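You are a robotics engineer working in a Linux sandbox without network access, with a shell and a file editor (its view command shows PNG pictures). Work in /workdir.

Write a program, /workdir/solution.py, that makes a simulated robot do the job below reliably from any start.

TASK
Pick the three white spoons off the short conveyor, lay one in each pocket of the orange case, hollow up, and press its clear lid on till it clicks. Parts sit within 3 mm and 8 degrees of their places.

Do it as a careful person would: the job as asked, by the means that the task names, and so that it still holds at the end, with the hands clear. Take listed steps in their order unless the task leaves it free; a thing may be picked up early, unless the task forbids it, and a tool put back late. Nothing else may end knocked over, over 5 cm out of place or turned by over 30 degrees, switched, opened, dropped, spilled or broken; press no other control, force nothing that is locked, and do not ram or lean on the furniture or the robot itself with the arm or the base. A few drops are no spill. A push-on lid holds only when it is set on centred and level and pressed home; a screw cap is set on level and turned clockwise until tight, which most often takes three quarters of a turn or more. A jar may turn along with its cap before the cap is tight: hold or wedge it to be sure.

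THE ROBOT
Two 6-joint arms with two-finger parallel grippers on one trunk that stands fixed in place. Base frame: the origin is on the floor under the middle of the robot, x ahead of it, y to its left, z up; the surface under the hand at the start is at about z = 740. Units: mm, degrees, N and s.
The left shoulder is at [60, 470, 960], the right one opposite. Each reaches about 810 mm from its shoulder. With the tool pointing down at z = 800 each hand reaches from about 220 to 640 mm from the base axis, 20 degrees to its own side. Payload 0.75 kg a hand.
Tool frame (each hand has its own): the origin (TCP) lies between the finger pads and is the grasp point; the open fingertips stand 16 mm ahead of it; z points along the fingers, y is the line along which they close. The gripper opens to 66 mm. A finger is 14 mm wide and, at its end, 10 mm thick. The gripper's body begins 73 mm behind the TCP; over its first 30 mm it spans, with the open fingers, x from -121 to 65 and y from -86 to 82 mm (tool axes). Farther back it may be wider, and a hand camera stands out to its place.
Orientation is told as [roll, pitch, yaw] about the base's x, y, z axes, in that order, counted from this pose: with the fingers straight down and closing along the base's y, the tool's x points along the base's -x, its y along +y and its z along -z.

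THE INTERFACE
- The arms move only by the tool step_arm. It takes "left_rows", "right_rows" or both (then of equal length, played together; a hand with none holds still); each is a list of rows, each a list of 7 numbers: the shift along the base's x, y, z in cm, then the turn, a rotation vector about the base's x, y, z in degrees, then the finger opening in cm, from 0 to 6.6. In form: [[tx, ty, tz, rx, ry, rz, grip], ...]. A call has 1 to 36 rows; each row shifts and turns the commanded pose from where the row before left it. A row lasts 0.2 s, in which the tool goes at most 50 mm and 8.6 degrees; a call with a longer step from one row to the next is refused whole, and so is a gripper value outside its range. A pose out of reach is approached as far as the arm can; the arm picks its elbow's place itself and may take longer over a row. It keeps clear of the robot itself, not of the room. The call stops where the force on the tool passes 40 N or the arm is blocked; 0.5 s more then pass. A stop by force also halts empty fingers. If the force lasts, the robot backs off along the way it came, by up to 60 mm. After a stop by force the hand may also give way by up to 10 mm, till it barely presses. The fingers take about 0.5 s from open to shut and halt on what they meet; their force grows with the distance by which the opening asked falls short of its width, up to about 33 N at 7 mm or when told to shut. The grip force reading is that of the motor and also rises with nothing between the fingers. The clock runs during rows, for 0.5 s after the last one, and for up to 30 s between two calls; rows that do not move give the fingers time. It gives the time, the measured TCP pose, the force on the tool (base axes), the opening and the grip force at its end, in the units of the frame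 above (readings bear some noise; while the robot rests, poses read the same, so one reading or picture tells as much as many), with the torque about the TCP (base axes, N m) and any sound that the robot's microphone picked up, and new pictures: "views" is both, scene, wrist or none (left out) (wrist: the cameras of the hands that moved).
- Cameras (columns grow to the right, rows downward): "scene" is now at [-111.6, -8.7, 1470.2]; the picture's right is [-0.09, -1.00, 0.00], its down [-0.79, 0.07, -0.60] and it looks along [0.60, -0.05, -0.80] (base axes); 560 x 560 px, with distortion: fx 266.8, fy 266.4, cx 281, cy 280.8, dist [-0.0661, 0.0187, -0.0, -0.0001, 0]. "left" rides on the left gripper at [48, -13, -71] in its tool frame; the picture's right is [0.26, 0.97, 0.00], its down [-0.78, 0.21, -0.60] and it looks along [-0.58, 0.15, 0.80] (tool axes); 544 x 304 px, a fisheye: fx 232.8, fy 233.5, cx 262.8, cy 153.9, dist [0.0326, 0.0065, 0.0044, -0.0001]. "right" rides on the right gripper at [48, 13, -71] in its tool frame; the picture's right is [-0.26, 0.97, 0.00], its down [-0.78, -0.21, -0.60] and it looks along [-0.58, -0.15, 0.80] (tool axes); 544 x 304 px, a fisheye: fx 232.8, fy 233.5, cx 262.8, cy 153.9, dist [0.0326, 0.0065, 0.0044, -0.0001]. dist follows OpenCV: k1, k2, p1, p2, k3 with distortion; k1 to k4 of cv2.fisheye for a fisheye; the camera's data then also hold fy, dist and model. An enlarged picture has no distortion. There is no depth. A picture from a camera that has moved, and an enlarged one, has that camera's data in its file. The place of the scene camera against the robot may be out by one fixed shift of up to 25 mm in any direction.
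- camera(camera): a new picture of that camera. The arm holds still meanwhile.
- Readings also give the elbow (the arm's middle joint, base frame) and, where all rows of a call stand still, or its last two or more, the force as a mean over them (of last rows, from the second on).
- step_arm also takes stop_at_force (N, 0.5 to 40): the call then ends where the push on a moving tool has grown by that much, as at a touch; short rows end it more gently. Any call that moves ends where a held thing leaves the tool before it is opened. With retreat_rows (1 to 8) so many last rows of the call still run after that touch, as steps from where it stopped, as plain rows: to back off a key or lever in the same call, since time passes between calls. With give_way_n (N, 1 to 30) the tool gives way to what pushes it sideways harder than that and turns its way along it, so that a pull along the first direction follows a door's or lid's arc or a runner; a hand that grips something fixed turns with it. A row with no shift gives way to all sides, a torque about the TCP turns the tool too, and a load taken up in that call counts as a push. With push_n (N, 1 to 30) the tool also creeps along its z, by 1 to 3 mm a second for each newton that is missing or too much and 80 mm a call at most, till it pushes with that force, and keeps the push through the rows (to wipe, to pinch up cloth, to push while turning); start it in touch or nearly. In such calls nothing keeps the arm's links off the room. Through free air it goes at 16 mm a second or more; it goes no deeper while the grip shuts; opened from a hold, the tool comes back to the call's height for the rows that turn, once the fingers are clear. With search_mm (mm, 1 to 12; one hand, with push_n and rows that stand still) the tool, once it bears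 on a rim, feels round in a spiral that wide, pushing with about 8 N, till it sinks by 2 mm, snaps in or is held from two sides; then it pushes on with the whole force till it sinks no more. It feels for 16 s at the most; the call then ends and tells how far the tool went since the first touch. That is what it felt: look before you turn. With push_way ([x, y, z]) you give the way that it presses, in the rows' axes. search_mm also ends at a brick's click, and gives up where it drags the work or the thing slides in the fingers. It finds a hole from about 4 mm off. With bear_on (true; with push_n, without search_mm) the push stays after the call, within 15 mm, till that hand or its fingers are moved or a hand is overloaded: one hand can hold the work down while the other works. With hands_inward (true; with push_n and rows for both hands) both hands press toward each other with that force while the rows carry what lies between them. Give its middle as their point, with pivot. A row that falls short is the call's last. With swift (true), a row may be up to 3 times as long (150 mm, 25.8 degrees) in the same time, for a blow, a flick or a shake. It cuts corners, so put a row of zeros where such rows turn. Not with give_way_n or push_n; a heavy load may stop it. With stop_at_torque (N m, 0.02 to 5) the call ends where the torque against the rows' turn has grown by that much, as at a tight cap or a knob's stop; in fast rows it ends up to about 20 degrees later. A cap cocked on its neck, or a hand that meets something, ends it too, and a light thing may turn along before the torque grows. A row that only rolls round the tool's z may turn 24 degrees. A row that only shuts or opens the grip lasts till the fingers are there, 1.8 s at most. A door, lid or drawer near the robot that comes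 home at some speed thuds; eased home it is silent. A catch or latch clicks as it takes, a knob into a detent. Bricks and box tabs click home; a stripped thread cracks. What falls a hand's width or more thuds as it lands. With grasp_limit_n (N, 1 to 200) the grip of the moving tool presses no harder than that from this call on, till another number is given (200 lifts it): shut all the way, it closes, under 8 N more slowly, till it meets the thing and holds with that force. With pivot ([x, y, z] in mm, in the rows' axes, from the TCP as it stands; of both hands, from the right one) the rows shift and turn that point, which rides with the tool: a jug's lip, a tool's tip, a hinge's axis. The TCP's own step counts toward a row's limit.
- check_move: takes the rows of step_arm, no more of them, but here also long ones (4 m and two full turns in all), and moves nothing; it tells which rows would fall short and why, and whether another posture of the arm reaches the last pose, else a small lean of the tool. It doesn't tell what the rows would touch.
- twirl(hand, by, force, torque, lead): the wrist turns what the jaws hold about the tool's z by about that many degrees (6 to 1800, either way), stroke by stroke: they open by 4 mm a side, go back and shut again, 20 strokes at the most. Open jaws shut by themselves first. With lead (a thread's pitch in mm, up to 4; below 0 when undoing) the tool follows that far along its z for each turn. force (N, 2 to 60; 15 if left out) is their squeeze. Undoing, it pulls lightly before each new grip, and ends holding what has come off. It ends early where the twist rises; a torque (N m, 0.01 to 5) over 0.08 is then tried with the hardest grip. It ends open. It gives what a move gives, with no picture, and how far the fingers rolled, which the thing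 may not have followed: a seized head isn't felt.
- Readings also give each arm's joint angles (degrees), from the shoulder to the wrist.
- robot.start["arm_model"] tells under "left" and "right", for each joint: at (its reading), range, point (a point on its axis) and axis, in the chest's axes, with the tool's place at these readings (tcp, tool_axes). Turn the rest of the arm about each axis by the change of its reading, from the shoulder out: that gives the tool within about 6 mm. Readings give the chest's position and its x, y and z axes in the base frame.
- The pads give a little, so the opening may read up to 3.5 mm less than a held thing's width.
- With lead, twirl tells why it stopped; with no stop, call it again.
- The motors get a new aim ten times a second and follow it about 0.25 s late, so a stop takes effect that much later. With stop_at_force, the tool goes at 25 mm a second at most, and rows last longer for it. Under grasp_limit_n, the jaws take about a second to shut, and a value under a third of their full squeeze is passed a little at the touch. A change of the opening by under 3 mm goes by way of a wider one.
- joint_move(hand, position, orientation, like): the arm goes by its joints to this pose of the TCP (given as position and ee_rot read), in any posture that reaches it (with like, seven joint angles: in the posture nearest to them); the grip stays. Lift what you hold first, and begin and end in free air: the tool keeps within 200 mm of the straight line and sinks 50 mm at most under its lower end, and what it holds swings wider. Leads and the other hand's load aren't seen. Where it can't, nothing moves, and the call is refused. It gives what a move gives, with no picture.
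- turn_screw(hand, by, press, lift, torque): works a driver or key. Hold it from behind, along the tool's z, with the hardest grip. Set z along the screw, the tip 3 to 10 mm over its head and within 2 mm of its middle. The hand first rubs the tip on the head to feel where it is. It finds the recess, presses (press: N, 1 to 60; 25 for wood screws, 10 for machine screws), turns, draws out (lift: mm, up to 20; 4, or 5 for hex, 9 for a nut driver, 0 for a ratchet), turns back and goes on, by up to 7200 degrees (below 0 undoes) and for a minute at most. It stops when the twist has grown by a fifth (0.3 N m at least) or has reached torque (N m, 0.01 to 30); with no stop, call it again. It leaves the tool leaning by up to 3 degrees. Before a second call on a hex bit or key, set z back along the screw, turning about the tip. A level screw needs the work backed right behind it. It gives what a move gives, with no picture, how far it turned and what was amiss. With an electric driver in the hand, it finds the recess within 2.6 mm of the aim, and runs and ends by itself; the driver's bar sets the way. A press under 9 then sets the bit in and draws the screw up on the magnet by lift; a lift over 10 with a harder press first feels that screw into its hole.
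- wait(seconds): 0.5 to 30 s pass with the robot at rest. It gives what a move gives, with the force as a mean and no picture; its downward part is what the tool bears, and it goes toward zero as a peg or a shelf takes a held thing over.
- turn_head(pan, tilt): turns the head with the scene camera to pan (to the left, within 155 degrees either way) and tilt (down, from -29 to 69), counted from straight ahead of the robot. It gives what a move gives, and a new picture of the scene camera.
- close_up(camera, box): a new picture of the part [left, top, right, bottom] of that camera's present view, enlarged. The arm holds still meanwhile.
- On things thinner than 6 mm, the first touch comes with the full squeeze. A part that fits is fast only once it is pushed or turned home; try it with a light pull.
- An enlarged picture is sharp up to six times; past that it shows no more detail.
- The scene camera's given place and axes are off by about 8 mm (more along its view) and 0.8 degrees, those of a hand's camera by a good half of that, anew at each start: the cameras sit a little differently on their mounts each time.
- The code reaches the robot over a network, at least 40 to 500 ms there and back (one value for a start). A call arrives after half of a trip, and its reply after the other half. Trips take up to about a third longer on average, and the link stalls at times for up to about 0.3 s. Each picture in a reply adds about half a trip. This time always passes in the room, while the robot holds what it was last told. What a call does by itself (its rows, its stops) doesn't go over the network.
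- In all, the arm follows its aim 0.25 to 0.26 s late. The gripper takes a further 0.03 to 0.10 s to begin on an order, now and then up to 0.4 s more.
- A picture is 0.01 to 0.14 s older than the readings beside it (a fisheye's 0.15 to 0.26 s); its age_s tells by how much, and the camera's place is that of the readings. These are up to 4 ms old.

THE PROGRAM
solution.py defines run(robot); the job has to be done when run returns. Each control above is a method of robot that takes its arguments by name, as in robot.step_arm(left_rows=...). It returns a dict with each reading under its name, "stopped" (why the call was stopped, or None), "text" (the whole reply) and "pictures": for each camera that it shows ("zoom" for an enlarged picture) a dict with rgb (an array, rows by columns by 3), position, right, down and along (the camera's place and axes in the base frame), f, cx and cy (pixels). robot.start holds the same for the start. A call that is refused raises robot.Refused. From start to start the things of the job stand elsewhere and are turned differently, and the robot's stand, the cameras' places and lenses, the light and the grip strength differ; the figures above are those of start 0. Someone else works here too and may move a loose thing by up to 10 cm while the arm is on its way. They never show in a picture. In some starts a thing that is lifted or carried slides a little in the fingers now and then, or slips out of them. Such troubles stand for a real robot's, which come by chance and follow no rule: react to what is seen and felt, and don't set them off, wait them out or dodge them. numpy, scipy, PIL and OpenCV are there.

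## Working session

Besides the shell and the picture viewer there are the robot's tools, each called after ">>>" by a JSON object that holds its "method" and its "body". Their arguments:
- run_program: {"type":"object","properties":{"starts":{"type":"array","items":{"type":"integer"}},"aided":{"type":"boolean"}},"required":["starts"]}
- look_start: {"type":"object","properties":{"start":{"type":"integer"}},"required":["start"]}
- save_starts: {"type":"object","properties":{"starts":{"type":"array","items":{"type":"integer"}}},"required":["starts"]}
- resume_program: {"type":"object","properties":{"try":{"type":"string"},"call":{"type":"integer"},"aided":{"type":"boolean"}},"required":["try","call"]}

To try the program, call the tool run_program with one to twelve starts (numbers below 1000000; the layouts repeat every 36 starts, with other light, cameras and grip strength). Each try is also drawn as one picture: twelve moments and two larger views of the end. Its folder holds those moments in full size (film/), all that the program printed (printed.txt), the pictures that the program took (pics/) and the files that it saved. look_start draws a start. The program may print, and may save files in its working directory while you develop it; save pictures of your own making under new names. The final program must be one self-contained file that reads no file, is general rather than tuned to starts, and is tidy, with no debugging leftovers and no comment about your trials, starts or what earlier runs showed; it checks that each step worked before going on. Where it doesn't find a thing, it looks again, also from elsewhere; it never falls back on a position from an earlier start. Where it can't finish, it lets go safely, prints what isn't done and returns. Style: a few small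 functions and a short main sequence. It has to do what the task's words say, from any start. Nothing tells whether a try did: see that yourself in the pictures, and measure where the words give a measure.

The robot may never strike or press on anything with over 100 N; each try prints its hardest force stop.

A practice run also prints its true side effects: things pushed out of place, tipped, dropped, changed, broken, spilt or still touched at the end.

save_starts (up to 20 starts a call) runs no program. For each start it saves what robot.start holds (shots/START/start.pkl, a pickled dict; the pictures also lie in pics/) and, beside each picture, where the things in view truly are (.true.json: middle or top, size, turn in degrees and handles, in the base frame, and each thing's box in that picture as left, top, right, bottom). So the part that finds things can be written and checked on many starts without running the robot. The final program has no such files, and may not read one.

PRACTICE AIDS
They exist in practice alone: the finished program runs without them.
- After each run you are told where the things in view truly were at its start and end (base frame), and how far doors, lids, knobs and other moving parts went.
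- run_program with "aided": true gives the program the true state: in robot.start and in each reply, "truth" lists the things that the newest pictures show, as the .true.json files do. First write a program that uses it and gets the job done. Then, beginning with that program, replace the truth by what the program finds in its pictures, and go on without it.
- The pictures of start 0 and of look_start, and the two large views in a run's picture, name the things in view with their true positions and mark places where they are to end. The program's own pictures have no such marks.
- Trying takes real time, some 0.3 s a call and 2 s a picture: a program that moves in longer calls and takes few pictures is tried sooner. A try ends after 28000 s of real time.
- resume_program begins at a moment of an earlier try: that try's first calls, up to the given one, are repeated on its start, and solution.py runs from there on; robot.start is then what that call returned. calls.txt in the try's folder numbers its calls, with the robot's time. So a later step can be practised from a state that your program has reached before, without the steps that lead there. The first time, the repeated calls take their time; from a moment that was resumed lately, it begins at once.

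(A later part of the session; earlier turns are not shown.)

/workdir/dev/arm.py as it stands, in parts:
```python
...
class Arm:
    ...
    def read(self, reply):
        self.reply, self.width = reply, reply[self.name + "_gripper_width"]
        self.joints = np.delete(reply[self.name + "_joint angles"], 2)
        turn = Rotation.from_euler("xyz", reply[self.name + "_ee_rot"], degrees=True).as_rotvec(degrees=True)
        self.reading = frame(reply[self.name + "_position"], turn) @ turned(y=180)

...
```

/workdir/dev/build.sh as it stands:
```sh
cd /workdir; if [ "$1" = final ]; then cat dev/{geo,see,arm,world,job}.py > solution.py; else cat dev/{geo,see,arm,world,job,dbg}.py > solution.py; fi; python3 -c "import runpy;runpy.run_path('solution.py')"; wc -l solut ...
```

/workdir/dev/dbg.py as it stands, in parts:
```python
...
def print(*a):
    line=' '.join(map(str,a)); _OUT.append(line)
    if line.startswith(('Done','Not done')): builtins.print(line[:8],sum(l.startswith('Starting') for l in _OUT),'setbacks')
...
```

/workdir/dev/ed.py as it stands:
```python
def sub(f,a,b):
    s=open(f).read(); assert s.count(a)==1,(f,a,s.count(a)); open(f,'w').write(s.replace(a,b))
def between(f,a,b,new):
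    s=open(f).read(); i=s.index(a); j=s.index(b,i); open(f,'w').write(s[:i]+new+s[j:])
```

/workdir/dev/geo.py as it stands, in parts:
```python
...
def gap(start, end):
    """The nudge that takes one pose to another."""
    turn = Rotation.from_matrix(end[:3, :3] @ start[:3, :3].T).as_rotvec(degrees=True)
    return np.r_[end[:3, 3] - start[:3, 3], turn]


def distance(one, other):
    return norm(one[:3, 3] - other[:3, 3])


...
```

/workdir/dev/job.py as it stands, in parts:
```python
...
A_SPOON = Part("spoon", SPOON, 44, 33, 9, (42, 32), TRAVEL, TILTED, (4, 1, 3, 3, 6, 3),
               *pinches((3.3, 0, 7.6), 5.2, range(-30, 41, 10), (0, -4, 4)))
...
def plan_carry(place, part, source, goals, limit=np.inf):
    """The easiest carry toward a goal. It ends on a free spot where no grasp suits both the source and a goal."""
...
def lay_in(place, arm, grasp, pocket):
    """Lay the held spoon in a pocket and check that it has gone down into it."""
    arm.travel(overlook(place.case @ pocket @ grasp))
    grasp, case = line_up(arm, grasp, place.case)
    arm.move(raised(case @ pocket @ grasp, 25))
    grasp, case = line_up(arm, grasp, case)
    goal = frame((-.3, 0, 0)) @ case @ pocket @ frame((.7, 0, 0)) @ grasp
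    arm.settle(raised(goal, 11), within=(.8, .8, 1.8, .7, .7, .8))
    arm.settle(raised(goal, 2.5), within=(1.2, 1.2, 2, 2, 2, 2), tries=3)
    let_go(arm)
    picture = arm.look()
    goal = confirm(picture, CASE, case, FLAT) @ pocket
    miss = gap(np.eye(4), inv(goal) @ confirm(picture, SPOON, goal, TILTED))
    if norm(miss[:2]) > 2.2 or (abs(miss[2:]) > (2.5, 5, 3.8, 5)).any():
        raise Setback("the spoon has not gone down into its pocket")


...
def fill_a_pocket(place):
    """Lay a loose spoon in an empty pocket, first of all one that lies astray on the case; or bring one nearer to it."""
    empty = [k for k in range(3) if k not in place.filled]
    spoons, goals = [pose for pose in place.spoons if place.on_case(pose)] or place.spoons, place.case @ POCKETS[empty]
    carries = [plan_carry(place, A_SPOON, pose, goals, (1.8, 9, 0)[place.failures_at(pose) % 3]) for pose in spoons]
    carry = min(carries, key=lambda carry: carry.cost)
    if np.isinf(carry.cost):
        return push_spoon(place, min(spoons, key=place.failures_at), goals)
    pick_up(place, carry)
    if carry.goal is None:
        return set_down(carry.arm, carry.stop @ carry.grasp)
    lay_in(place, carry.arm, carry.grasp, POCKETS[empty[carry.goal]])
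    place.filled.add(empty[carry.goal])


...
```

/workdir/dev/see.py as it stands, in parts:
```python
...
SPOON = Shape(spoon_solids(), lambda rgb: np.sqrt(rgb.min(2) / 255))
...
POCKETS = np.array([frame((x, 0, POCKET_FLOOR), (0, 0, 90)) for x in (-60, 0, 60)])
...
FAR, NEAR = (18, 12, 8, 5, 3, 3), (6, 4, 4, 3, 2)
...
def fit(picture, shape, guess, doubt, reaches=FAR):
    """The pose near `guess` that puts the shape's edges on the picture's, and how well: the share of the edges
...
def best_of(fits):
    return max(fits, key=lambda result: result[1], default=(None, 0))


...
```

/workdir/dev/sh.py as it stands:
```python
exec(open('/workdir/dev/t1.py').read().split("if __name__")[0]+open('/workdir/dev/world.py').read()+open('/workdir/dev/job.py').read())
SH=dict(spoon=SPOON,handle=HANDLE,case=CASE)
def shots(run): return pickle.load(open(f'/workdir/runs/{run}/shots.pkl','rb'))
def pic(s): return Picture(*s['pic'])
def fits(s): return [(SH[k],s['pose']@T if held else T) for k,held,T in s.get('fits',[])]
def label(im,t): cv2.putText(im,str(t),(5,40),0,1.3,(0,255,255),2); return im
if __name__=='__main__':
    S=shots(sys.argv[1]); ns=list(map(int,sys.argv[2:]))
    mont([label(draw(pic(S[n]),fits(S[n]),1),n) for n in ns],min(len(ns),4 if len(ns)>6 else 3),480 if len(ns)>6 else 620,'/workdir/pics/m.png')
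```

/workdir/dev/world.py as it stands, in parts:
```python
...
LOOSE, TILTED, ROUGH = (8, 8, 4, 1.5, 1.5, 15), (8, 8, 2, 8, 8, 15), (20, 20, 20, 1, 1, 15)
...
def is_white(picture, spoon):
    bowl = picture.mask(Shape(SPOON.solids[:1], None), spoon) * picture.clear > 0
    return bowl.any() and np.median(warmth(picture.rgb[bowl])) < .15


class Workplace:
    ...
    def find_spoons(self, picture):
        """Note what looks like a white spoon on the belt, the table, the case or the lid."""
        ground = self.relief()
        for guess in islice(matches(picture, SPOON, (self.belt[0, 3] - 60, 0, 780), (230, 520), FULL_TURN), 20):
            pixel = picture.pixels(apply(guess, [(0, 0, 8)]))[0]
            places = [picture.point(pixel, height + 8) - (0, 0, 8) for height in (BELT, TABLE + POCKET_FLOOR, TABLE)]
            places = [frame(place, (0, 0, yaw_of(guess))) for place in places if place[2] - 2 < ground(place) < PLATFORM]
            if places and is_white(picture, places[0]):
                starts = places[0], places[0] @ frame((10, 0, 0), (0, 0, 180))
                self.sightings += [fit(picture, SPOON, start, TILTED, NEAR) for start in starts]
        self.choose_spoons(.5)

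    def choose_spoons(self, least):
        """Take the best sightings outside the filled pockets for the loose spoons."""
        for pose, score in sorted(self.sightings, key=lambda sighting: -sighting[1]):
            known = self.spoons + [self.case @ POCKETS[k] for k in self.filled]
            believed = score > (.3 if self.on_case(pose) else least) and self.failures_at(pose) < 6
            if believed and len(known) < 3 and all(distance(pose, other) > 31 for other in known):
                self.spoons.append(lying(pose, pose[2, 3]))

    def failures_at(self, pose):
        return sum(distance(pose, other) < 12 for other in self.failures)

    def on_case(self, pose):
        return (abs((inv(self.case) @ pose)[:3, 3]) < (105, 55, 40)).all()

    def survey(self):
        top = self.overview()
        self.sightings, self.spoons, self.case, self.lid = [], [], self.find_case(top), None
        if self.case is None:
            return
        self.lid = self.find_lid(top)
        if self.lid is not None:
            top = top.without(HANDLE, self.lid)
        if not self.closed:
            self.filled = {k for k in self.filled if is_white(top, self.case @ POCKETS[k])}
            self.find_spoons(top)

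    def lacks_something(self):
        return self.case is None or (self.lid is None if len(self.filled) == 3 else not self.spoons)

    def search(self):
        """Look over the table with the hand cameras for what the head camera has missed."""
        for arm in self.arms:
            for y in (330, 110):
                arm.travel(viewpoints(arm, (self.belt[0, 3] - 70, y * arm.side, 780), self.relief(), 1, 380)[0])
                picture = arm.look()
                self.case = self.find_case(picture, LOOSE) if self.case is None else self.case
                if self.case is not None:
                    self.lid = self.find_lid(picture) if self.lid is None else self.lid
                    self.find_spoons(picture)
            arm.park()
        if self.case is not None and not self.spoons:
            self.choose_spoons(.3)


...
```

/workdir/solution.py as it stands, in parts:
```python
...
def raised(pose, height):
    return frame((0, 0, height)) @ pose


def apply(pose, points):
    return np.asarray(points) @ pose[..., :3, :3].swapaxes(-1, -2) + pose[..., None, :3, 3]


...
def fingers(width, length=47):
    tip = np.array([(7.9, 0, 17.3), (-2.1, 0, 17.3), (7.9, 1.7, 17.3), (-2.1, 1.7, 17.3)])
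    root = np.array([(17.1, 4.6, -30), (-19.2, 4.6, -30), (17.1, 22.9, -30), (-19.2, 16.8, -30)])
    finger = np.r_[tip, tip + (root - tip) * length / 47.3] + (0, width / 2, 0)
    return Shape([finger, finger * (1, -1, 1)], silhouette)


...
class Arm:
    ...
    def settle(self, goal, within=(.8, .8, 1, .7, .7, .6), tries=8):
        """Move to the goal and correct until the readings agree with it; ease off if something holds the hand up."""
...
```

```bash
sleep 120; cat /tmp/a.txt /tmp/b.txt | grep -v ^stopped | cut -c1-150; ps aux | grep p6 | head
```

```text
Done: th 0 setbacks
start49 41 lid [3. 4.]  
start49 70 lid [3. 4.]   | 0 0.66 [ 1 -1  0]
start49 94 lid [3. 5.]   | 0 0.66 [ 1 -1  0] | 2 0.71 [2 0 0]
start49 114 lid [3. 5.]   | 0 0.66 [ 1 -1  0] | 2 0.73 [2 0 0]
start49 137 lid [3. 4.]   | 0 0.67 [ 1 -1  0] | 1 0.63 [1 0 0] | 2 0.73 [2 0 0]
start49 168 lid [2. 1.]  
start50 41 lid [1. 3.]  
start50 52 lid [1. 3.]  
start50 74 lid [2. 3.]   | 0 0.69 [ 1  0 -1]
start50 89 lid [1. 3.]   | 0 0.69 [ 1  0 -1]
start50 108 lid [1. 3.]   | 0 0.69 [ 1  0 -1]
start50 136 lid [1. 3.]   | 0 0.69 [ 1  0 -1] | 1 0.71 [2 1 0]
start50 154 lid [1. 3.]   | 0 0.69 [ 1  0 -1] | 1 0.70 [2 1 0]
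start50 182 lid [1. 3.]   | 0 0.69 [ 1  1 -1] | 1 0.71 [2 2 0] | 2 0.69 [0 3 1]
start50 194 lid [1. 3.]   | 0 0.69 [ 1  1 -1] | 1 0.71 [2 2 0] | 2 0.69 [0 3 1]
start50 206 lid [1. 3.]   | 0 0.69 [ 1  0 -1] | 1 0.71 [2 2 0] | 2 0.69 [0 3 1]
start50 218 lid [1. 3.]   | 0 0.69 [ 1  0 -1] | 1 0.71 [2 2 0] | 2 0.69 [0 3 1]
start50 230 lid [2. 3.]   | 0 0.69 [ 1  1 -1] | 1 0.65 [2 2 0] | 2 0.69 [0 3 1]
start50 246 lid [2. 3.]   | 0 0.69 [ 1  1 -1] | 1 0.65 [2 2 0] | 2 0.69 [0 3 1]
Done: th 2 setbacks
start51 41 lid [-1.  4.]  
start51 48 lid [-1.  4.]  
start51 72 lid [-1.  4.]   | 0 0.61 [-1  1  4]
start51 96 lid [-1.  4.]   | 0 0.61 [-1  1  4] | 2 0.64 [-2  0  0]
start51 115 lid [-1.  4.]   | 0 0.61 [-1  1  4] | 2 0.64 [-2  0  0]
start51 128 lid [-1.  4.]   | 0 0.61 [-1  1  4] | 2 0.64 [-2  0  0]
start51 153 lid [-1.  4.]   | 0 0.63 [-1  1  3] | 1 0.61 [-1  2  0] | 2 0.63 [-1  0  0]
start51 182 lid [-2. -1.]  
Done: th 2 setbacks
start53 42 lid [4. 4.]  
start53 68 lid [4. 4.]   | 0 0.60 [1 0 2]
start53 86 lid [4. 4.]   | 0 0.60 [1 0 1]
start53 104 lid [4. 4.]   | 0 0.60 [1 0 1]
start53 134 lid [4. 4.]   | 0 0.60 [1 0 2] | 1 0.57 [0 0 1]
start53 145 lid [4. 4.]   | 0 0.60 [1 0 2] | 1 0.57 [0 0 1]
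start53 170 lid [4. 4.]   | 0 0.60 [1 0 2] | 1 0.61 [0 0 1] | 2 0.60 [0 1 1]
start53 176 lid [4. 4.]   | 0 0.60 [1 0 2] | 1 0.61 [0 0 1] | 2 0.60 [0 1 1]
start53 182 lid [4. 4.]   | 0 0.60 [1 0 2] | 1 0.57 [0 0 1] | 2 0.60 [0 1 1]
start53 203 lid [5. 3.]   | 0 0.60 [1 0 2] | 1 0.57 [0 0 1] | 2 0.63 [0 1 1]
start53 229 lid [ 3. -1.]  
Done: th 2 setbacks
start55 40 lid [-6.  4.]  
start55 68 lid [-6.  4.]   | 0 0.62 [0 0 1]
start55 74 lid [-6.  4.]   | 0 0.62 [0 0 1]
start55 100 lid [-6.  4.]   | 0 0.62 [0 0 1] | 2 0.63 [1 1 0]
start55 116 lid [-6.  4.]   | 0 0.62 [0 0 1] | 2 0.63 [1 1 0]
start55 141 lid [-6.  4.]   | 0 0.62 [0 0 1] | 1 0.63 [ 1 -1  0] | 2 0.63 [1 1 0]
start55 152 lid [-6.  3.]   | 0 0.62 [0 0 1] | 1 0.63 [ 1 -1  0] | 2 0.63 [1 1 0]
start55 183 lid [-6.  1.]  
Done: th 0 setbacks
start56 42 lid [7. 7.]  
start56 65 lid [7. 7.]   | 2 0.83 [-2 -2  1]
start56 86 lid [7. 7.]   | 1 0.74 [ 0 -1  1] | 2 0.83 [-2 -2  1]
start56 104 lid [7. 7.]   | 1 0.74 [ 0 -1  1] | 2 0.83 [-2 -2  1]
start56 129 lid [7. 7.]   | 0 0.82 [-2  0  1] | 1 0.74 [ 0 -1  1] | 2 0.83 [-2 -2  1]
start56 150 lid [6. 4.]   | 0 0.82 [-2  0  1] | 1 0.74 [ 0 -1  1] | 2 0.83 [-2 -2  1]
start56 177 lid [3. 1.]  
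Done: th 1 setbacks
start58 42 lid [6. 2.]  
start58 54 lid [6. 2.]  
start58 79 lid [6. 2.]   | 0 0.63 [-1  0  0]
start58 102 lid [6. 2.]   | 0 0.63 [-1  0  0] | 2 0.58 [-1  1  1]
start58 126 lid [6. 2.]   | 0 0.61 [-1 -3 -1] | 2 0.62 [-1  1 -2]
start58 153 lid [6. 2.]   | 0 0.61 [-1 -3 -1] | 1 0.62 [-2 -1  1] | 2 0.63 [-1  0 -2]
start58 180 lid [ 9. -3.]  
Done: th 0 setbacks
start60 42 lid [-3.  4.]  
start60 65 lid [-3.  4.]   | 0 0.65 [ 2 -1  0]
start60 83 lid [-3.  4.]   | 0 0.65 [ 2 -1  0]
start60 112 lid [-3.  4.]   | 0 0.65 [ 2 -1  0] | 1 0.69 [0 0 0]
start60 132 lid [-3.  4.]   | 0 0.65 [ 2 -1  0] | 1 0.69 [0 0 0]
start60 155 lid [-3.  4.]   | 0 0.65 [ 2 -1  0] | 1 0.69 [0 0 0] | 2 0.65 [1 1 0]
start60 176 lid [-2.  4.]   | 0 0.65 [ 2 -1  0] | 1 0.69 [0 0 0] | 2 0.65 [1 1 0]
start60 207 lid [-2.  1.]  
Not done 6 setbacks
start61 41 lid [8. 1.]  
start61 67 lid [8. 1.]   | 2 0.83 [ 0 -1  1]
start61 87 lid [8. 1.]   | 2 0.83 [ 0 -1  1]
start61 112 lid [8. 1.]   | 1 0.83 [-3  1  1] | 2 0.83 [ 0 -1  1]
start61 126 lid [8. 1.]   | 1 0.83 [-3  1  1] | 2 0.83 [ 0 -1  1]
start61 128 lid [8. 1.]   | 1 0.83 [-3  1  1] | 2 0.83 [ 0 -1  1]
start61 130 lid [8. 1.]   | 1 0.83 [-3  1  1] | 2 0.83 [ 0 -1  1]
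start61 132 lid [8. 1.]   | 1 0.83 [-3  1  1] | 2 0.83 [ 0 -1  1]
start61 134 lid [8. 1.]   | 1 0.83 [-3  1  1] | 2 0.83 [ 0 -1  1]
Done: th 1 setbacks
start62 41 lid [-7.  7.]  
start62 66 lid [-7.  7.]   | 2 0.83 [-1  0  0]
start62 93 lid [-7.  7.]   | 1 0.73 [0 1 1] | 2 0.83 [-1 -1  0]
start62 100 lid [-7.  7.]   | 1 0.73 [0 1 1] | 2 0.83 [-1 -1  0]
start62 124 lid [-7.  7.]   | 0 0.74 [0 1 0] | 1 0.73 [1 1 1] | 2 0.83 [-1 -1  0]
start62 155 lid [-9.  3.]  
Done: th 0 setbacks
start63 41 lid [-1.  2.]  
start63 63 lid [-1.  2.]   | 0 0.59 [0 0 0]
start63 86 lid [-1.  2.]   | 0 0.59 [0 0 0] | 1 0.65 [ 1  0 -1]
start63 103 lid [-1.  2.]   | 0 0.59 [0 0 0] | 1 0.64 [ 1  0 -1]
start63 126 lid [-1.  2.]   | 0 0.63 [ 0  0 -1] | 1 0.62 [ 1  0 -1] | 2 0.64 [0 2 0]
start63 145 lid [1. 2.]   | 0 0.63 [ 0  0 -1] | 1 0.65 [1 0 0] | 2 0.64 [0 2 0]
start63 172 lid [1. 0.]  
Done: th 1 setbacks
start64 41 lid [-11.   1.] LID? 
start64 51 lid [-11.   1.] LID? 
start64 72 lid [-11.   1.] LID?  | 0 0.67 [ 1 -1 -1]
start64 96 lid [-11.   1.] LID?  | 0 0.67 [ 1 -1 -1] | 2 0.67 [ 1  0 -2]
start64 116 lid [-11.   1.] LID?  | 0 0.67 [ 1 -1 -1] | 2 0.67 [ 1  0 -2]
start64 140 lid [-11.   1.] LID?  | 0 0.66 [1 0 5] | 1 0.67 [0 2 5] | 2 0.66 [2 1 4]
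start64 148 lid [-11.   1.] LID?  | 0 0.62 [1 0 5] | 1 0.67 [0 2 5] | 2 0.66 [2 1 4]
start64 167 lid [-10.   0.] LID?  | 0 0.67 [1 0 5] | 1 0.67 [0 2 5] | 2 0.66 [2 1 4]
start64 193 lid [-9. -2.]  
agent     7228  0.0  0.0   4320  2648 ?        S    15:42   0:00 grep p6
```

```bash
cd /workdir/dev; cat > /tmp/e.py <<'EOF'
from ed import *
sub('world.py',"""                self.sightings += [fit(picture, SPOON, start, TILTED, NEAR) for start in starts]
        self.choose_spoons(.5)
""","""                self.sightings += [fit(picture, SPOON, start, TILTED, NEAR) for start in starts]

    def holds_spoon(self, picture, pocket):
        \"\"\"Whether the pocket shows white, and no spoon is sighted askew on it.\"\"\"
        pose, score = best_of(sighting for sighting in self.sightings if distance(sighting[0], pocket) < 31)
        return is_white(picture, pocket) and (score < .45 or (abs(gap(pocket, pose))[[0, 1, 5]] < (6, 6, 10)).all())
""")
sub('world.py',"""            self.filled = {k for k in self.filled if is_white(top, self.case @ POCKETS[k])}
            self.find_spoons(top)
""","""            self.find_spoons(top)
            self.filled = {k for k in self.filled if self.holds_spoon(top, self.case @ POCKETS[k])}
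            self.choose_spoons(.5)
""")
sub('world.py',"""        if self.case is not None and not self.spoons:
            self.choose_spoons(.3)
""","""        for least in (.5, .3):
            if not self.spoons:
                self.choose_spoons(least)
""")
sub('job.py',"""    spoons, goals = [pose for pose in place.spoons if place.on_case(pose)] or place.spoons, place.case @ POCKETS[empty]
    carries = [plan_carry(place, A_SPOON, pose, goals, (1.8, 9, 0)[place.failures_at(pose) % 3]) for pose in spoons]
""","""    astray, goals = [pose for pose in place.spoons if place.on_case(pose)], place.case @ POCKETS[empty]
    spoons, limits = (astray, (9, 9, 0)) if astray else (place.spoons, (1.8, 9, 0))
    carries = [plan_carry(place, A_SPOON, pose, goals, limits[place.failures_at(pose) % 3]) for pose in spoons]
""")
EOF
PYTHONPATH=. python3 /tmp/e.py; bash build.sh; grep -n -A16 "^plan 116" ../runs/027_start64/dbg.txt; cat lg.py; python3 lg.py 027_start64 126 137
```

```text
1063 solution.py
42:plan 116 spoon left cost 0.2 from (448.6 22.8 809.9 y-86.6 r0.0 p0.0) lean -10 roll 0 to (327.3 89.4 754.1 y19.4 r-0.0 p-0.0) 0
43-    118 long spoon (448.6 22.1 810.6 y-85.9 r0.0 p0.0) d [ 0.  -0.7  0.7  0.7] 0.92 true [458.0, 25.0, 814.0] y-86.0 t0
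44-    120 long spoon (448.8 21.9 810.7 y-85.8 r-0.1 p-0.1) d [ 0.2 -0.3  0.1  0.1] 0.93 true [458.0, 25.0, 814.0] y-86.0 t0
45-      settle 123 3 [ 0.1  0.2 -0.7  0.   0.1  0.1] [9.2, -9.8, -1.8]
46-    gripped 124 32.7 7.8
47-    127 held long spoon [-1.4  0.5 -0.9  0.4 -0.5  4.1] 0.75 true [323.0, 84.0, 869.0] y15.0 t4
48-    127 spoon case (326.9 90.0 739.9 y-70.3 r0.0 p0.0) d [-0.3  0.5 -0.2  0.3] 0.88 true [336.0, 91.0, 750.0] y-70.0 t0
49-    129 held long spoon [-3.5 -0.3 -0.3  2.1 -3.   0.4] 0.93 true [337.0, 93.0, 787.0] y19.0 t5
50-    129 spoon case (327.8 89.9 739.2 y-70.4 r0.0 p0.0) d [ 0.8 -0.  -0.7 -0.1] 0.79 true [336.0, 91.0, 750.0] y-70.0 t0
51-      settle 131 2 [ 0.3  0.  -0.   0.2  0.2  0.4] [-3.9, 6.9, 2.0]
52-      settle 133 2 [-0.4 -0.2 -0.5  0.  -0.1 -0.1] [-1.6, 1.1, 3.3]
53-    136 spoon case (329.5 85.8 739.3 y-70.2 r-0.0 p0.0) d [ 1.7 -4.1  0.1  0.2] 0.69 true [338.0, 87.0, 750.0] y-70.0 t0
54-    136 long spoon (328.8 87.8 754.0 y24.6 r0.1 p-0.5) d [-0.7  1.9  0.7  4.8] 0.86 true [338.0, 89.0, 758.0] y25.0 t0
55-survey 140 374.8 case (329.3 85.0 740.1 y-70.7 r0.1 p0.1) lid (335.9 -171.4 740.0 y59.5 r-0.0 p-0.0) [] {0, 1, 2}
56-plan 140 lid right cost 2.6 from (335.9 -171.4 740.0 y59.5 r-0.0 p-0.0) lean -0 roll 0 to (319.6 -170.0 740.0 y90.0 r0.0 p0.0) None
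57-    142 case lid (337.2 -174.2 739.2 y58.4 r0.0 p0.0) d [ 1.3 -2.7 -0.8 -1.2] 0.86 true [347.0, -172.0, 757.0] y-121.0 t0
58-    144 FAILED confirm case lid expected (337.2 -174.2 739.2 y58.4 r0.0 p0.0) last (337.2 -174.2 739.2 y58.4 r0.0 p0.0) 0.00 true [340.0, -143.0, 757.0] y-121.0 t0
import pickle,sys
L=pickle.load(open(f'/workdir/runs/{sys.argv[1]}/log.pkl','rb'))
import numpy as np
for a,b in zip(sys.argv[2::2],sys.argv[3::2]):
  for i in range(int(a),min(len(L),int(b))):
    k,kw,r=L[i]; h='left' if 'left_rows' in kw else 'right'
    if k!='step_arm': print(i,k,kw.get('camera')); continue
    tr=r.get('truth',[]); p=np.array(r[h+'_position'])
    near=[t for t in tr if 'yaw' in t and (np.linalg.norm(t['centre'][:2]-p[:2])<45 or t['name']=='spoon case')]
    print(i,h[0],len(kw[h+'_rows']),(np.sum(kw[h+'_rows'],0)[:3]*10).round(1),r[h+'_position'],r[h+'_ft_force'],'w',r[h+'_gripper_width'],r['stopped'] or '',r.get('heard') or '',*[f"{t['name'][-4:]}{[int(v) for v in t['centre']]} {t['yaw']:.0f} t{t['tilt']}" for t in near])
126 l 22 [-139.3   61.2    0.8] [319.0, 76.8, 881.3] [5.3, -8.2, -1.1] w 32.8   case[336, 91, 750] -70 t0 poon[323, 84, 869] 15 t4
127 close_up left
128 l 9 [ 14.7  12.8 -95.3] [330.8, 86.5, 798.7] [0.2, -1.9, 2.4] w 32.8   case[336, 91, 750] -70 t0 poon[337, 93, 787] 19 t5
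129 close_up left
130 l 3 [  1.7  -3.1 -17. ] [330.1, 87.9, 777.1] [-5.0, 6.0, 1.8] w 32.8   case[336, 91, 750] -70 t0 poon[335, 95, 765] 20 t1
131 l 2 [-1.2 -5.7  3.4] [332.1, 84.2, 780.5] [-3.9, 6.9, 2.0] w 32.8   case[336, 91, 750] -70 t0 poon[337, 91, 769] 20 t1
132 l 2 [-1.2  1.4 -9.6] [333.1, 81.7, 774.3] [1.0, -0.5, 2.8] w 32.8   case[336, 91, 750] -70 t0 poon[338, 88, 763] 20 t2
133 l 2 [ 1.4  4.3 -1.9] [331.4, 84.0, 771.5] [-1.6, 1.1, 3.3] w 32.8   case[336, 91, 750] -70 t0 poon[336, 91, 760] 20 t2
134 l 2 [0. 0. 0.] [331.4, 84.2, 771.6] [-0.7, 0.7, 4.1] w 43.3   case[339, 87, 750] -70 t0 poon[339, 87, 758] 23 t0
135 l 4 [ 2.9 -4.8 46.5] [330.2, 85.3, 802.8] [-0.3, -0.6, -4.9] w 43.7   case[338, 87, 750] -70 t0 poon[338, 89, 758] 25 t0
136 close_up left
```

```bash
cd /workdir/dev; cat > p7.py <<'EOF'
import re,glob,numpy as np
num=lambda s:np.array(list(map(float,s.split())))
for f in sorted(glob.glob('/workdir/runs/02[4567]_start*/dbg.txt')):
    t=open(f).read()
    for blk in t.split('\nplan ')[1:]:
        h=re.findall(r'held long spoon \[(.*?)\]',blk)
        c=re.findall(r'spoon case \(.*?\) d \[(.*?)\] [\d.]+ true \[(.*?)\]',blk)
        if len(h)==2 and len(c)==3:
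            d=num(h[0])+num(h[1]); mv=num(c[2][1].replace(',',' '))-num(c[1][1].replace(',',' '))
            s=re.findall(r'long spoon \(.*?\) d \[(.*?)\]',blk)[-1]
            if abs(d[0])>2.5 or np.linalg.norm(mv)>1.5 or 'pocket' in blk: print(f[14:25],re.search(r'lean \S+ roll \S+',blk)[0],'held',d.round(1),'case moved',mv[:2],'miss',s,'pocket' in blk)
EOF
python3 p7.py
```

```text
025_start39 lean -0 roll 0 held [-0.1 -0.1 -1.6 -0.7  0.7  0.5] case moved [0. 0.] miss  0.1 -1.3  0.3 -0.5 True
025_start42 lean -0 roll 0 held [ 2.6  0.  -0.3  0.2 -0.2  0. ] case moved [0. 0.] miss  0.5 -0.4  0.4 -0.4 True
025_start54 lean 20 roll 0 held [-0.2  0.1  0.9  1.1  2.2 -0.6] case moved [0. 0.] miss -1.4  2.5 -0.9 -0.5 True
025_start57 lean -10 roll 0 held [-1.2  0.1 -1.9  0.2 -0.3 -0.2] case moved [0. 0.] miss -0.4 -1.4  0.7  0.2 True
025_start69 lean 10 roll 0 held [ 0.4  0.7  1.1  0.3 -0.2 -3.4] case moved [0. 0.] miss  0.8 -0.4 -0.1  0.1 True
026_start43 lean 10 roll 0 held [ 1.  -0.1  0.   0.4 -1.2 -0.3] case moved [0. 0.] miss -1.4  2.3  0.2 -0.5 True
026_start54 lean 20 roll 0 held [-0.3  0.2  0.9  0.7  1.8 -0.7] case moved [0. 0.] miss 1.5 2.1 0.6 0.3 True
027_start53 lean -0 roll 0 held [ 0.5 -0.2 -2.2 -2.3  2.   4.1] case moved [-2. -5.] miss 1.  0.9 0.7 0.5 False
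027_start58 lean -20 roll 0 held [-2.5  0.2 -0.7 -4.6 -2.5 -3.6] case moved [0. 6.] miss  0.9 -2.4  0.6 -1.6 True
027_start64 lean -10 roll 0 held [-4.9  0.2 -1.2  2.5 -3.5  4.5] case moved [ 2. -4.] miss -0.7  1.9  0.7  4.8 False
```

```bash
cd /workdir/dev; for s in 53 58; do python3 - <<EOF
import re
t=open('/workdir/runs/027_start$s/dbg.txt').read()
for blk in t.split('\nplan ')[1:]:
    c=re.findall(r'spoon case \(.*?\) d \[(.*?)\] [\d.]+ true \[(.*?)\]',blk)
    if len(c)==3 and c[1][1]!=c[2][1] and 'held long' in blk: print(blk[:1500])
EOF
done
```

```text
42 spoon left cost -0.4 from (576.4 281.1 809.8 y-152.2 r0.0 p-0.0) lean -0 roll 0 to (378.2 243.5 754.1 y1.7 r0.0 p-0.0) 0
    44 long spoon (582.7 282.8 810.2 y-152.7 r0.0 p-0.0) d [ 6.2  1.6  0.3 -0.5] 0.81 true [579.0, 283.0, 814.0] y-153.0 t0
    46 long spoon (582.9 283.0 809.9 y-152.6 r-1.1 p2.4) d [ 0.2  0.2 -0.3  0.1] 0.84 true [579.0, 283.0, 814.0] y-153.0 t0
      settle 48 2 [-0.2  0.1 -0.5 -0.2  0.2  0.1] [-5.7, 1.2, 1.2]
    gripped 49 32.9 8.9
    52 held long spoon [-0.3 -0.5  0.1 -0.3  1.2  4. ] 0.70 true [377.0, 243.0, 870.0] y-3.0 t3
    52 spoon case (379.6 184.0 739.3 y-88.2 r-0.0 p-0.0) d [-0.3  0.5 -0.8  0.1] 0.64 true [376.0, 184.0, 750.0] y-89.0 t0
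    54 held long spoon [ 0.8  0.3 -2.3 -2.   0.8  0.1] 0.70 true [373.0, 246.0, 785.0] y0.0 t5
    54 spoon case (379.8 183.7 738.9 y-88.2 r-0.0 p-0.0) d [ 0.2 -0.3 -0.4  0.1] 0.68 true [376.0, 184.0, 750.0] y-89.0 t0
      settle 57 3 [ 0.5  0.  -0.1  0.1  0.1 -0.1] [2.1, -0.7, -3.5]
      settle 60 3 [-1.   0.7  0.2  0.2  0.4  0.3] [-3.3, 3.1, 4.4]
    63 spoon case (377.7 179.1 739.2 y-87.9 r-0.0 p-0.0) d [-2.1 -4.6  0.3  0.2] 0.69 true [374.0, 179.0, 750.0] y-88.0 t0
    63 long spoon (376.6 239.9 754.0 y2.6 r-0.1 p-0.6) d [1.  0.9 0.7 0.5] 0.72 true [373.0, 240.0, 758.0] y2.0 t0
survey 68 170.8 case (378.2 178.9 740.0 y-88.1 r0.0 p-0.1) lid (422.9 -59.7 740.0 y82.4 r-0.0 p-0.0) [(525, -64, 810), (554, 19, 810)] {0}
79 spoon right cost 0.4 from (454.0 -85.6 809.9 y-80.4 r0.0 p0.0) lean -0 roll 0 to (314.8 8.7 754.1 y-1.6 r0.0 p0.2) 1
    81 long spoon (458.0 -89.5 810.3 y-80.7 r0.0 p0.0) d [ 4.  -3.8  0.4 -0.3] 0.92 true [452.0, -86.0, 814.0] y-80.0 t0
    83 long spoon (458.2 -89.1 810.4 y-80.8 r-0.4 p-0.3) d [ 0.2  0.4  0.1 -0.1] 0.89 true [452.0, -86.0, 814.0] y-80.0 t0
      settle 85 2 [-0.2 -1.1 -0.9  0.1  0.  -0.2] [-5.1, -4.7, 2.2]
    gripped 86 33.2 7.8
    89 held long spoon [ 1.   0.  -1.1 -0.1 -0.2  0.6] 0.65 true [306.0, 10.0, 862.0] y-2.0 t2
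    89 spoon case (316.3 68.1 738.9 y-91.8 r0.2 p-0.0) d [-0.3 -0.5 -1.2 -0.1] 0.72 true [308.0, 71.0, 750.0] y-91.0 t0
    91 held long spoon [ 0.1 -0.  -0.1  0.1  0.5  0.1] 0.94 true [308.0, 11.0, 788.0] y-1.0 t0
    91 spoon case (316.5 68.5 739.5 y-91.5 r0.2 p-0.0) d [0.2 0.4 0.6 0.2] 0.68 true [308.0, 71.0, 750.0] y-91.0 t0
      settle 92 1 [ 0.2 -0.4  1.2  0.5  0.  -0. ] [2.7, 1.3, 3.2]
      settle 95 3 [-0.5 -0.1 -1.9 -0.2  0.   0.1] [0.3, 1.6, -2.6]
    98 spoon case (316.3 67.9 739.3 y-91.5 r0.2 p-0.0) d [-0.2 -0.6 -0.2  0. ] 0.74 true [308.0, 70.0, 750.0] y-91.0 t0
    98 long spoon (314.4 8.5 753.8 y-1.7 r-0.9 p-0.1) d [-0.3  0.6  0.5 -0.1] 0.92 true [306.0, 11.0, 758.0] y-1.0 t0
survey 102 262.2 case (316.4 68.3 740.1 y-91.6 r0.2 p-0.0) lid (288.4 -162.1 740.0 y81.2 r-0.0 p-0.0) [(450, -11, 810)] {0, 2}
102 spoon left cost 0.5 from (449.7 -11.2 809.9 y-15.0 r0.0 p0.0) lean -20 roll 0 to (316.3 68.3 754.1 y-1.6 r0.0 p0.2) 0
    104 long spoon (454.9 -12.2 809.9 y-15.2 r0.0 p0.0) d [ 5.2 -1.1 -0.  -0.3] 0.92 true [447.0, -9.0, 814.0] y-15.0 t0
    106 long spoon (455.4 -12.2 810.0 y-15.3 r0.3 p0.2) d [ 0.5  0.   0.1 -0.1] 0.93 true [447.0, -9.0, 814.0] y-15.0 t0
      settle 109 3 [ 0.6 -0.3  0.6 -0.2 -0.1 -0. ] [0.5, -0.7, 2.0]
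    gripped 110 33.1 7.6
    113 held long spoon [-1.5  0.1 -0.7 -0.6 -0.7 -0.3] 0.91 true [274.0, 67.0, 873.0] y-1.0 t2
    113 spoon case (316.5 68.6 739.5 y-91.5 r0.2 p-0.0) d [ 0.1  0.3 -0.6  0.1] 0.87 true [308.0, 70.0, 750.0] y-91.0 t0
    115 held long spoon [-1.   0.1 -0.  -4.  -1.8 -3.3] 0.84 true [306.0, 75.0, 783.0] y3.0 t5
    115 spoon case (317.3 68.7 739.0 y-91.3 r0.2 p-0.0) d [ 0.9  0.1 -0.5  0.2] 0.58 true [308.0, 70.0, 750.0] y-91.0 t0
      settle 117 2 [ 0.3 -0.6 -0.6  0.1 -0.2  0. ] [-1.2, -2.1, 1.6]
      settle 119 2 [ 0.6 -0.  -0.4 -0.3  0.1 -0.1] [-1.0, 0.5, 1.7]
    122 spoon case (316.7 74.5 738.9 y-91.4 r0.2 p-0.0) d [-0.6  5.8 -0.  -0.1] 0.72 true [308.0, 76.0, 750.0] y-91.0 t0
    122 long spoon (317.6 72.1 753.5 y-3.0 r0.6 p-0.1) d [ 0.9 -2.4  0.6 -1.6] 0.93 true [309.0, 74.0, 758.0] y-3.0 t0
Starting the step again: the spoon has not gone down into its pocket
survey 126 314.3 case (316.4 73.9 740.1 y-91.4 r0.2 p0.0) lid (288.4 -162.1 740.0 y81.1 r-0.0 p-0.0) [(316, 72, 754)] {0, 2}
```

```bash
cd /workdir/dev; python3 lg.py 027_start53 53 63; python3 lg.py 027_start58 114 122; python3 rp.py 027_start58 123 >/dev/null; python3 sh.py 027_start58 113 115 122
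```

```text
53 l 9 [ -5.2   4.8 -95.1] [377.0, 247.7, 797.5] [1.3, -0.7, 1.8] w 32.4   case[376, 184, 750] -89 t0 poon[373, 246, 786] 0 t5
54 close_up left
55 l 3 [  1.5  -5.4 -16.3] [373.7, 247.6, 778.4] [-4.6, 3.7, 2.3] w 32.4   case[376, 184, 750] -89 t0 poon[370, 246, 766] 1 t4
56 l 2 [ 4.9 -1.8  1.6] [379.7, 245.1, 779.9] [-5.4, 4.5, 1.8] w 32.4   case[376, 184, 750] -89 t0 poon[376, 243, 768] 1 t4
57 l 2 [ 0.8 -1.   7.8] [379.4, 245.3, 780.2] [2.1, -0.7, -3.5] w 32.4   case[376, 184, 750] -89 t0 poon[375, 244, 768] 1 t3
58 l 2 [ -3.5   2.1 -16.8] [381.7, 244.0, 773.9] [1.9, -0.9, 2.4] w 32.4   case[376, 184, 750] -89 t0 poon[378, 242, 762] 1 t4
59 l 2 [-2.6  1.2 -1.7] [380.1, 245.2, 771.7] [0.2, 0.0, 2.1] w 32.4   case[376, 184, 750] -89 t0 poon[376, 244, 760] 1 t4
60 l 2 [-1.1  0.   0.1] [377.9, 246.0, 772.0] [-3.3, 3.1, 4.4] w 32.4   case[374, 185, 750] -88 t0 poon[374, 244, 760] 1 t3
61 l 2 [0. 0. 0.] [378.1, 246.2, 772.3] [0.4, 0.1, 1.6] w 44.4   case[374, 179, 750] -88 t0 poon[374, 239, 758] 2 t0
62 l 4 [ 4.7 -3.2 44.4] [376.0, 246.6, 803.3] [0.3, 0.5, -4.6] w 44.7   case[374, 179, 750] -88 t0 poon[373, 240, 758] 2 t0
114 l 9 [ 35.2   6.5 -98.3] [313.0, 81.2, 794.6] [-3.0, 4.9, 2.4] w 32.7   case[308, 70, 750] -91 t0 poon[306, 75, 783] 3 t5
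115 close_up left
116 l 3 [  0.9  -1.3 -15.9] [316.4, 75.6, 782.2] [0.7, -1.8, 1.7] w 32.7   case[308, 70, 750] -91 t0 poon[310, 68, 771] -1 t2
117 l 2 [-1.   2.1 -2. ] [315.6, 77.6, 779.3] [-1.2, -2.1, 1.6] w 32.7   case[308, 70, 750] -91 t0 poon[309, 70, 768] -1 t3
118 l 2 [-0.3  0.6 -7.9] [313.8, 79.0, 771.1] [-0.6, 0.2, 2.2] w 32.7   case[308, 70, 750] -91 t0 poon[307, 72, 760] -2 t3
119 l 2 [ 2.1 -2.5  1.4] [315.8, 78.0, 770.9] [-1.0, 0.5, 1.7] w 32.7   case[308, 70, 750] -91 t0 poon[309, 70, 760] -1 t2
120 l 2 [0. 0. 0.] [316.2, 77.8, 771.0] [0.2, -0.5, 3.6] w 43.6   case[309, 74, 750] -91 t0 poon[309, 72, 758] -3 t0
121 l 4 [ 1.5 -3.  45.1] [315.5, 80.9, 803.5] [0.3, -0.3, -4.7] w 43.6   case[308, 76, 750] -91 t0 poon[309, 74, 758] -3 t0
```

View /workdir/pics/m.png

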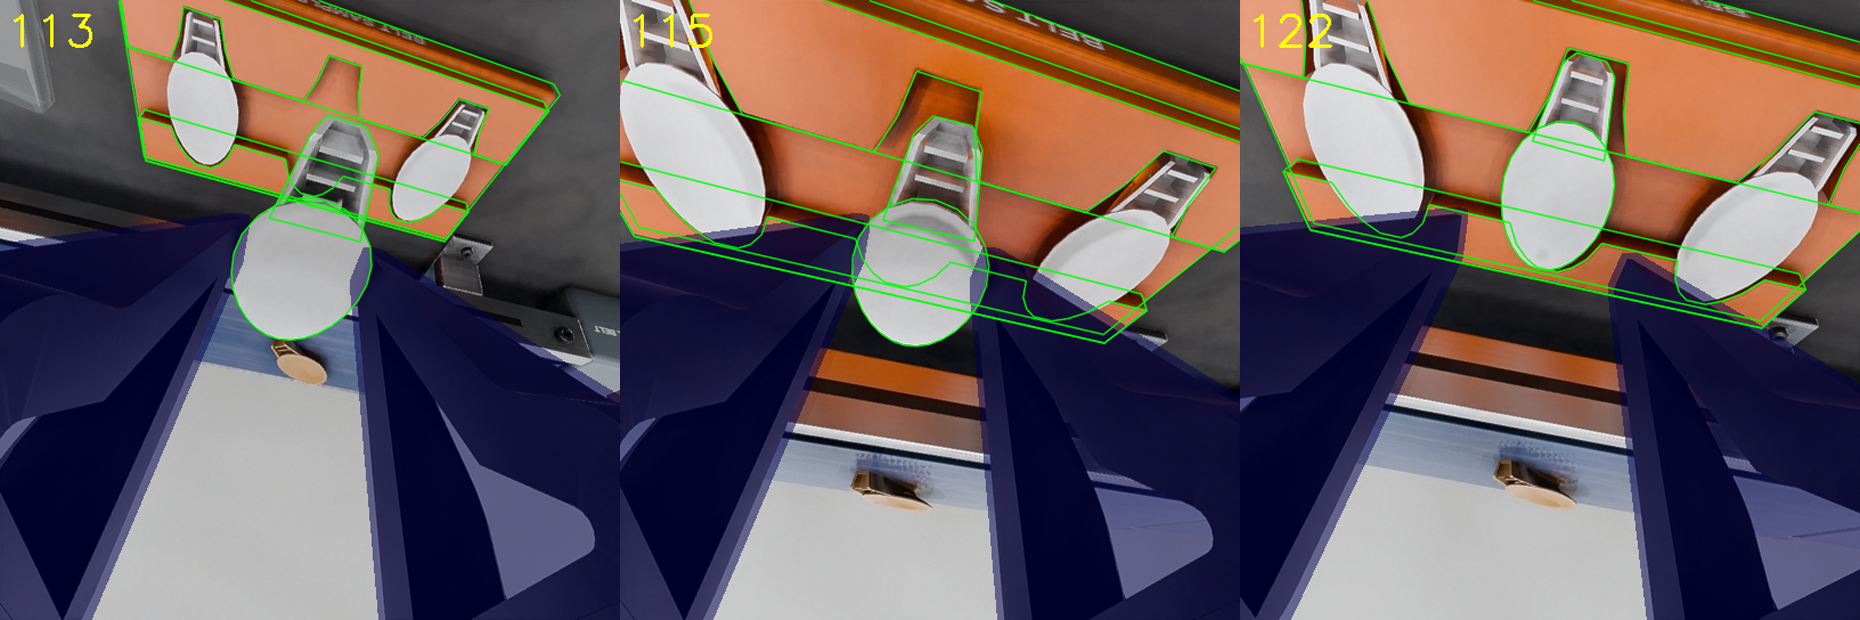

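```bash
cd /workdir/dev; cat > /tmp/e.py <<'EOF'
from ed import *
sub('job.py',"""    arm.settle(raised(goal, 2.5), within=(1.2, 1.2, 2, 2, 2, 2), tries=3)
""","""    tips = apply(inv(case @ pocket) @ goal, np.concatenate(fingers(A_SPOON.opening).solids))[:, 2].min()
    arm.settle(raised(goal, np.clip(3 - tips, 2.5, 5)), within=(1.2, 1.2, 2, 2, 2, 2), tries=3)
""")
EOF
PYTHONPATH=. python3 /tmp/e.py; bash build.sh; cd ..; python3 -c "
exec(open('solution.py').read())
print=__builtins__.print
print([round(apply(g,np.concatenate(fingers(44).solids))[:,2].min(),1) for g in A_SPOON.grasps[::6]])"
```

```text
1064 solution.py
[np.float64(0.8), np.float64(0.9), np.float64(1.0), np.float64(1.1), np.float64(2.0), np.float64(2.9), np.float64(3.7), np.float64(4.6)]
```

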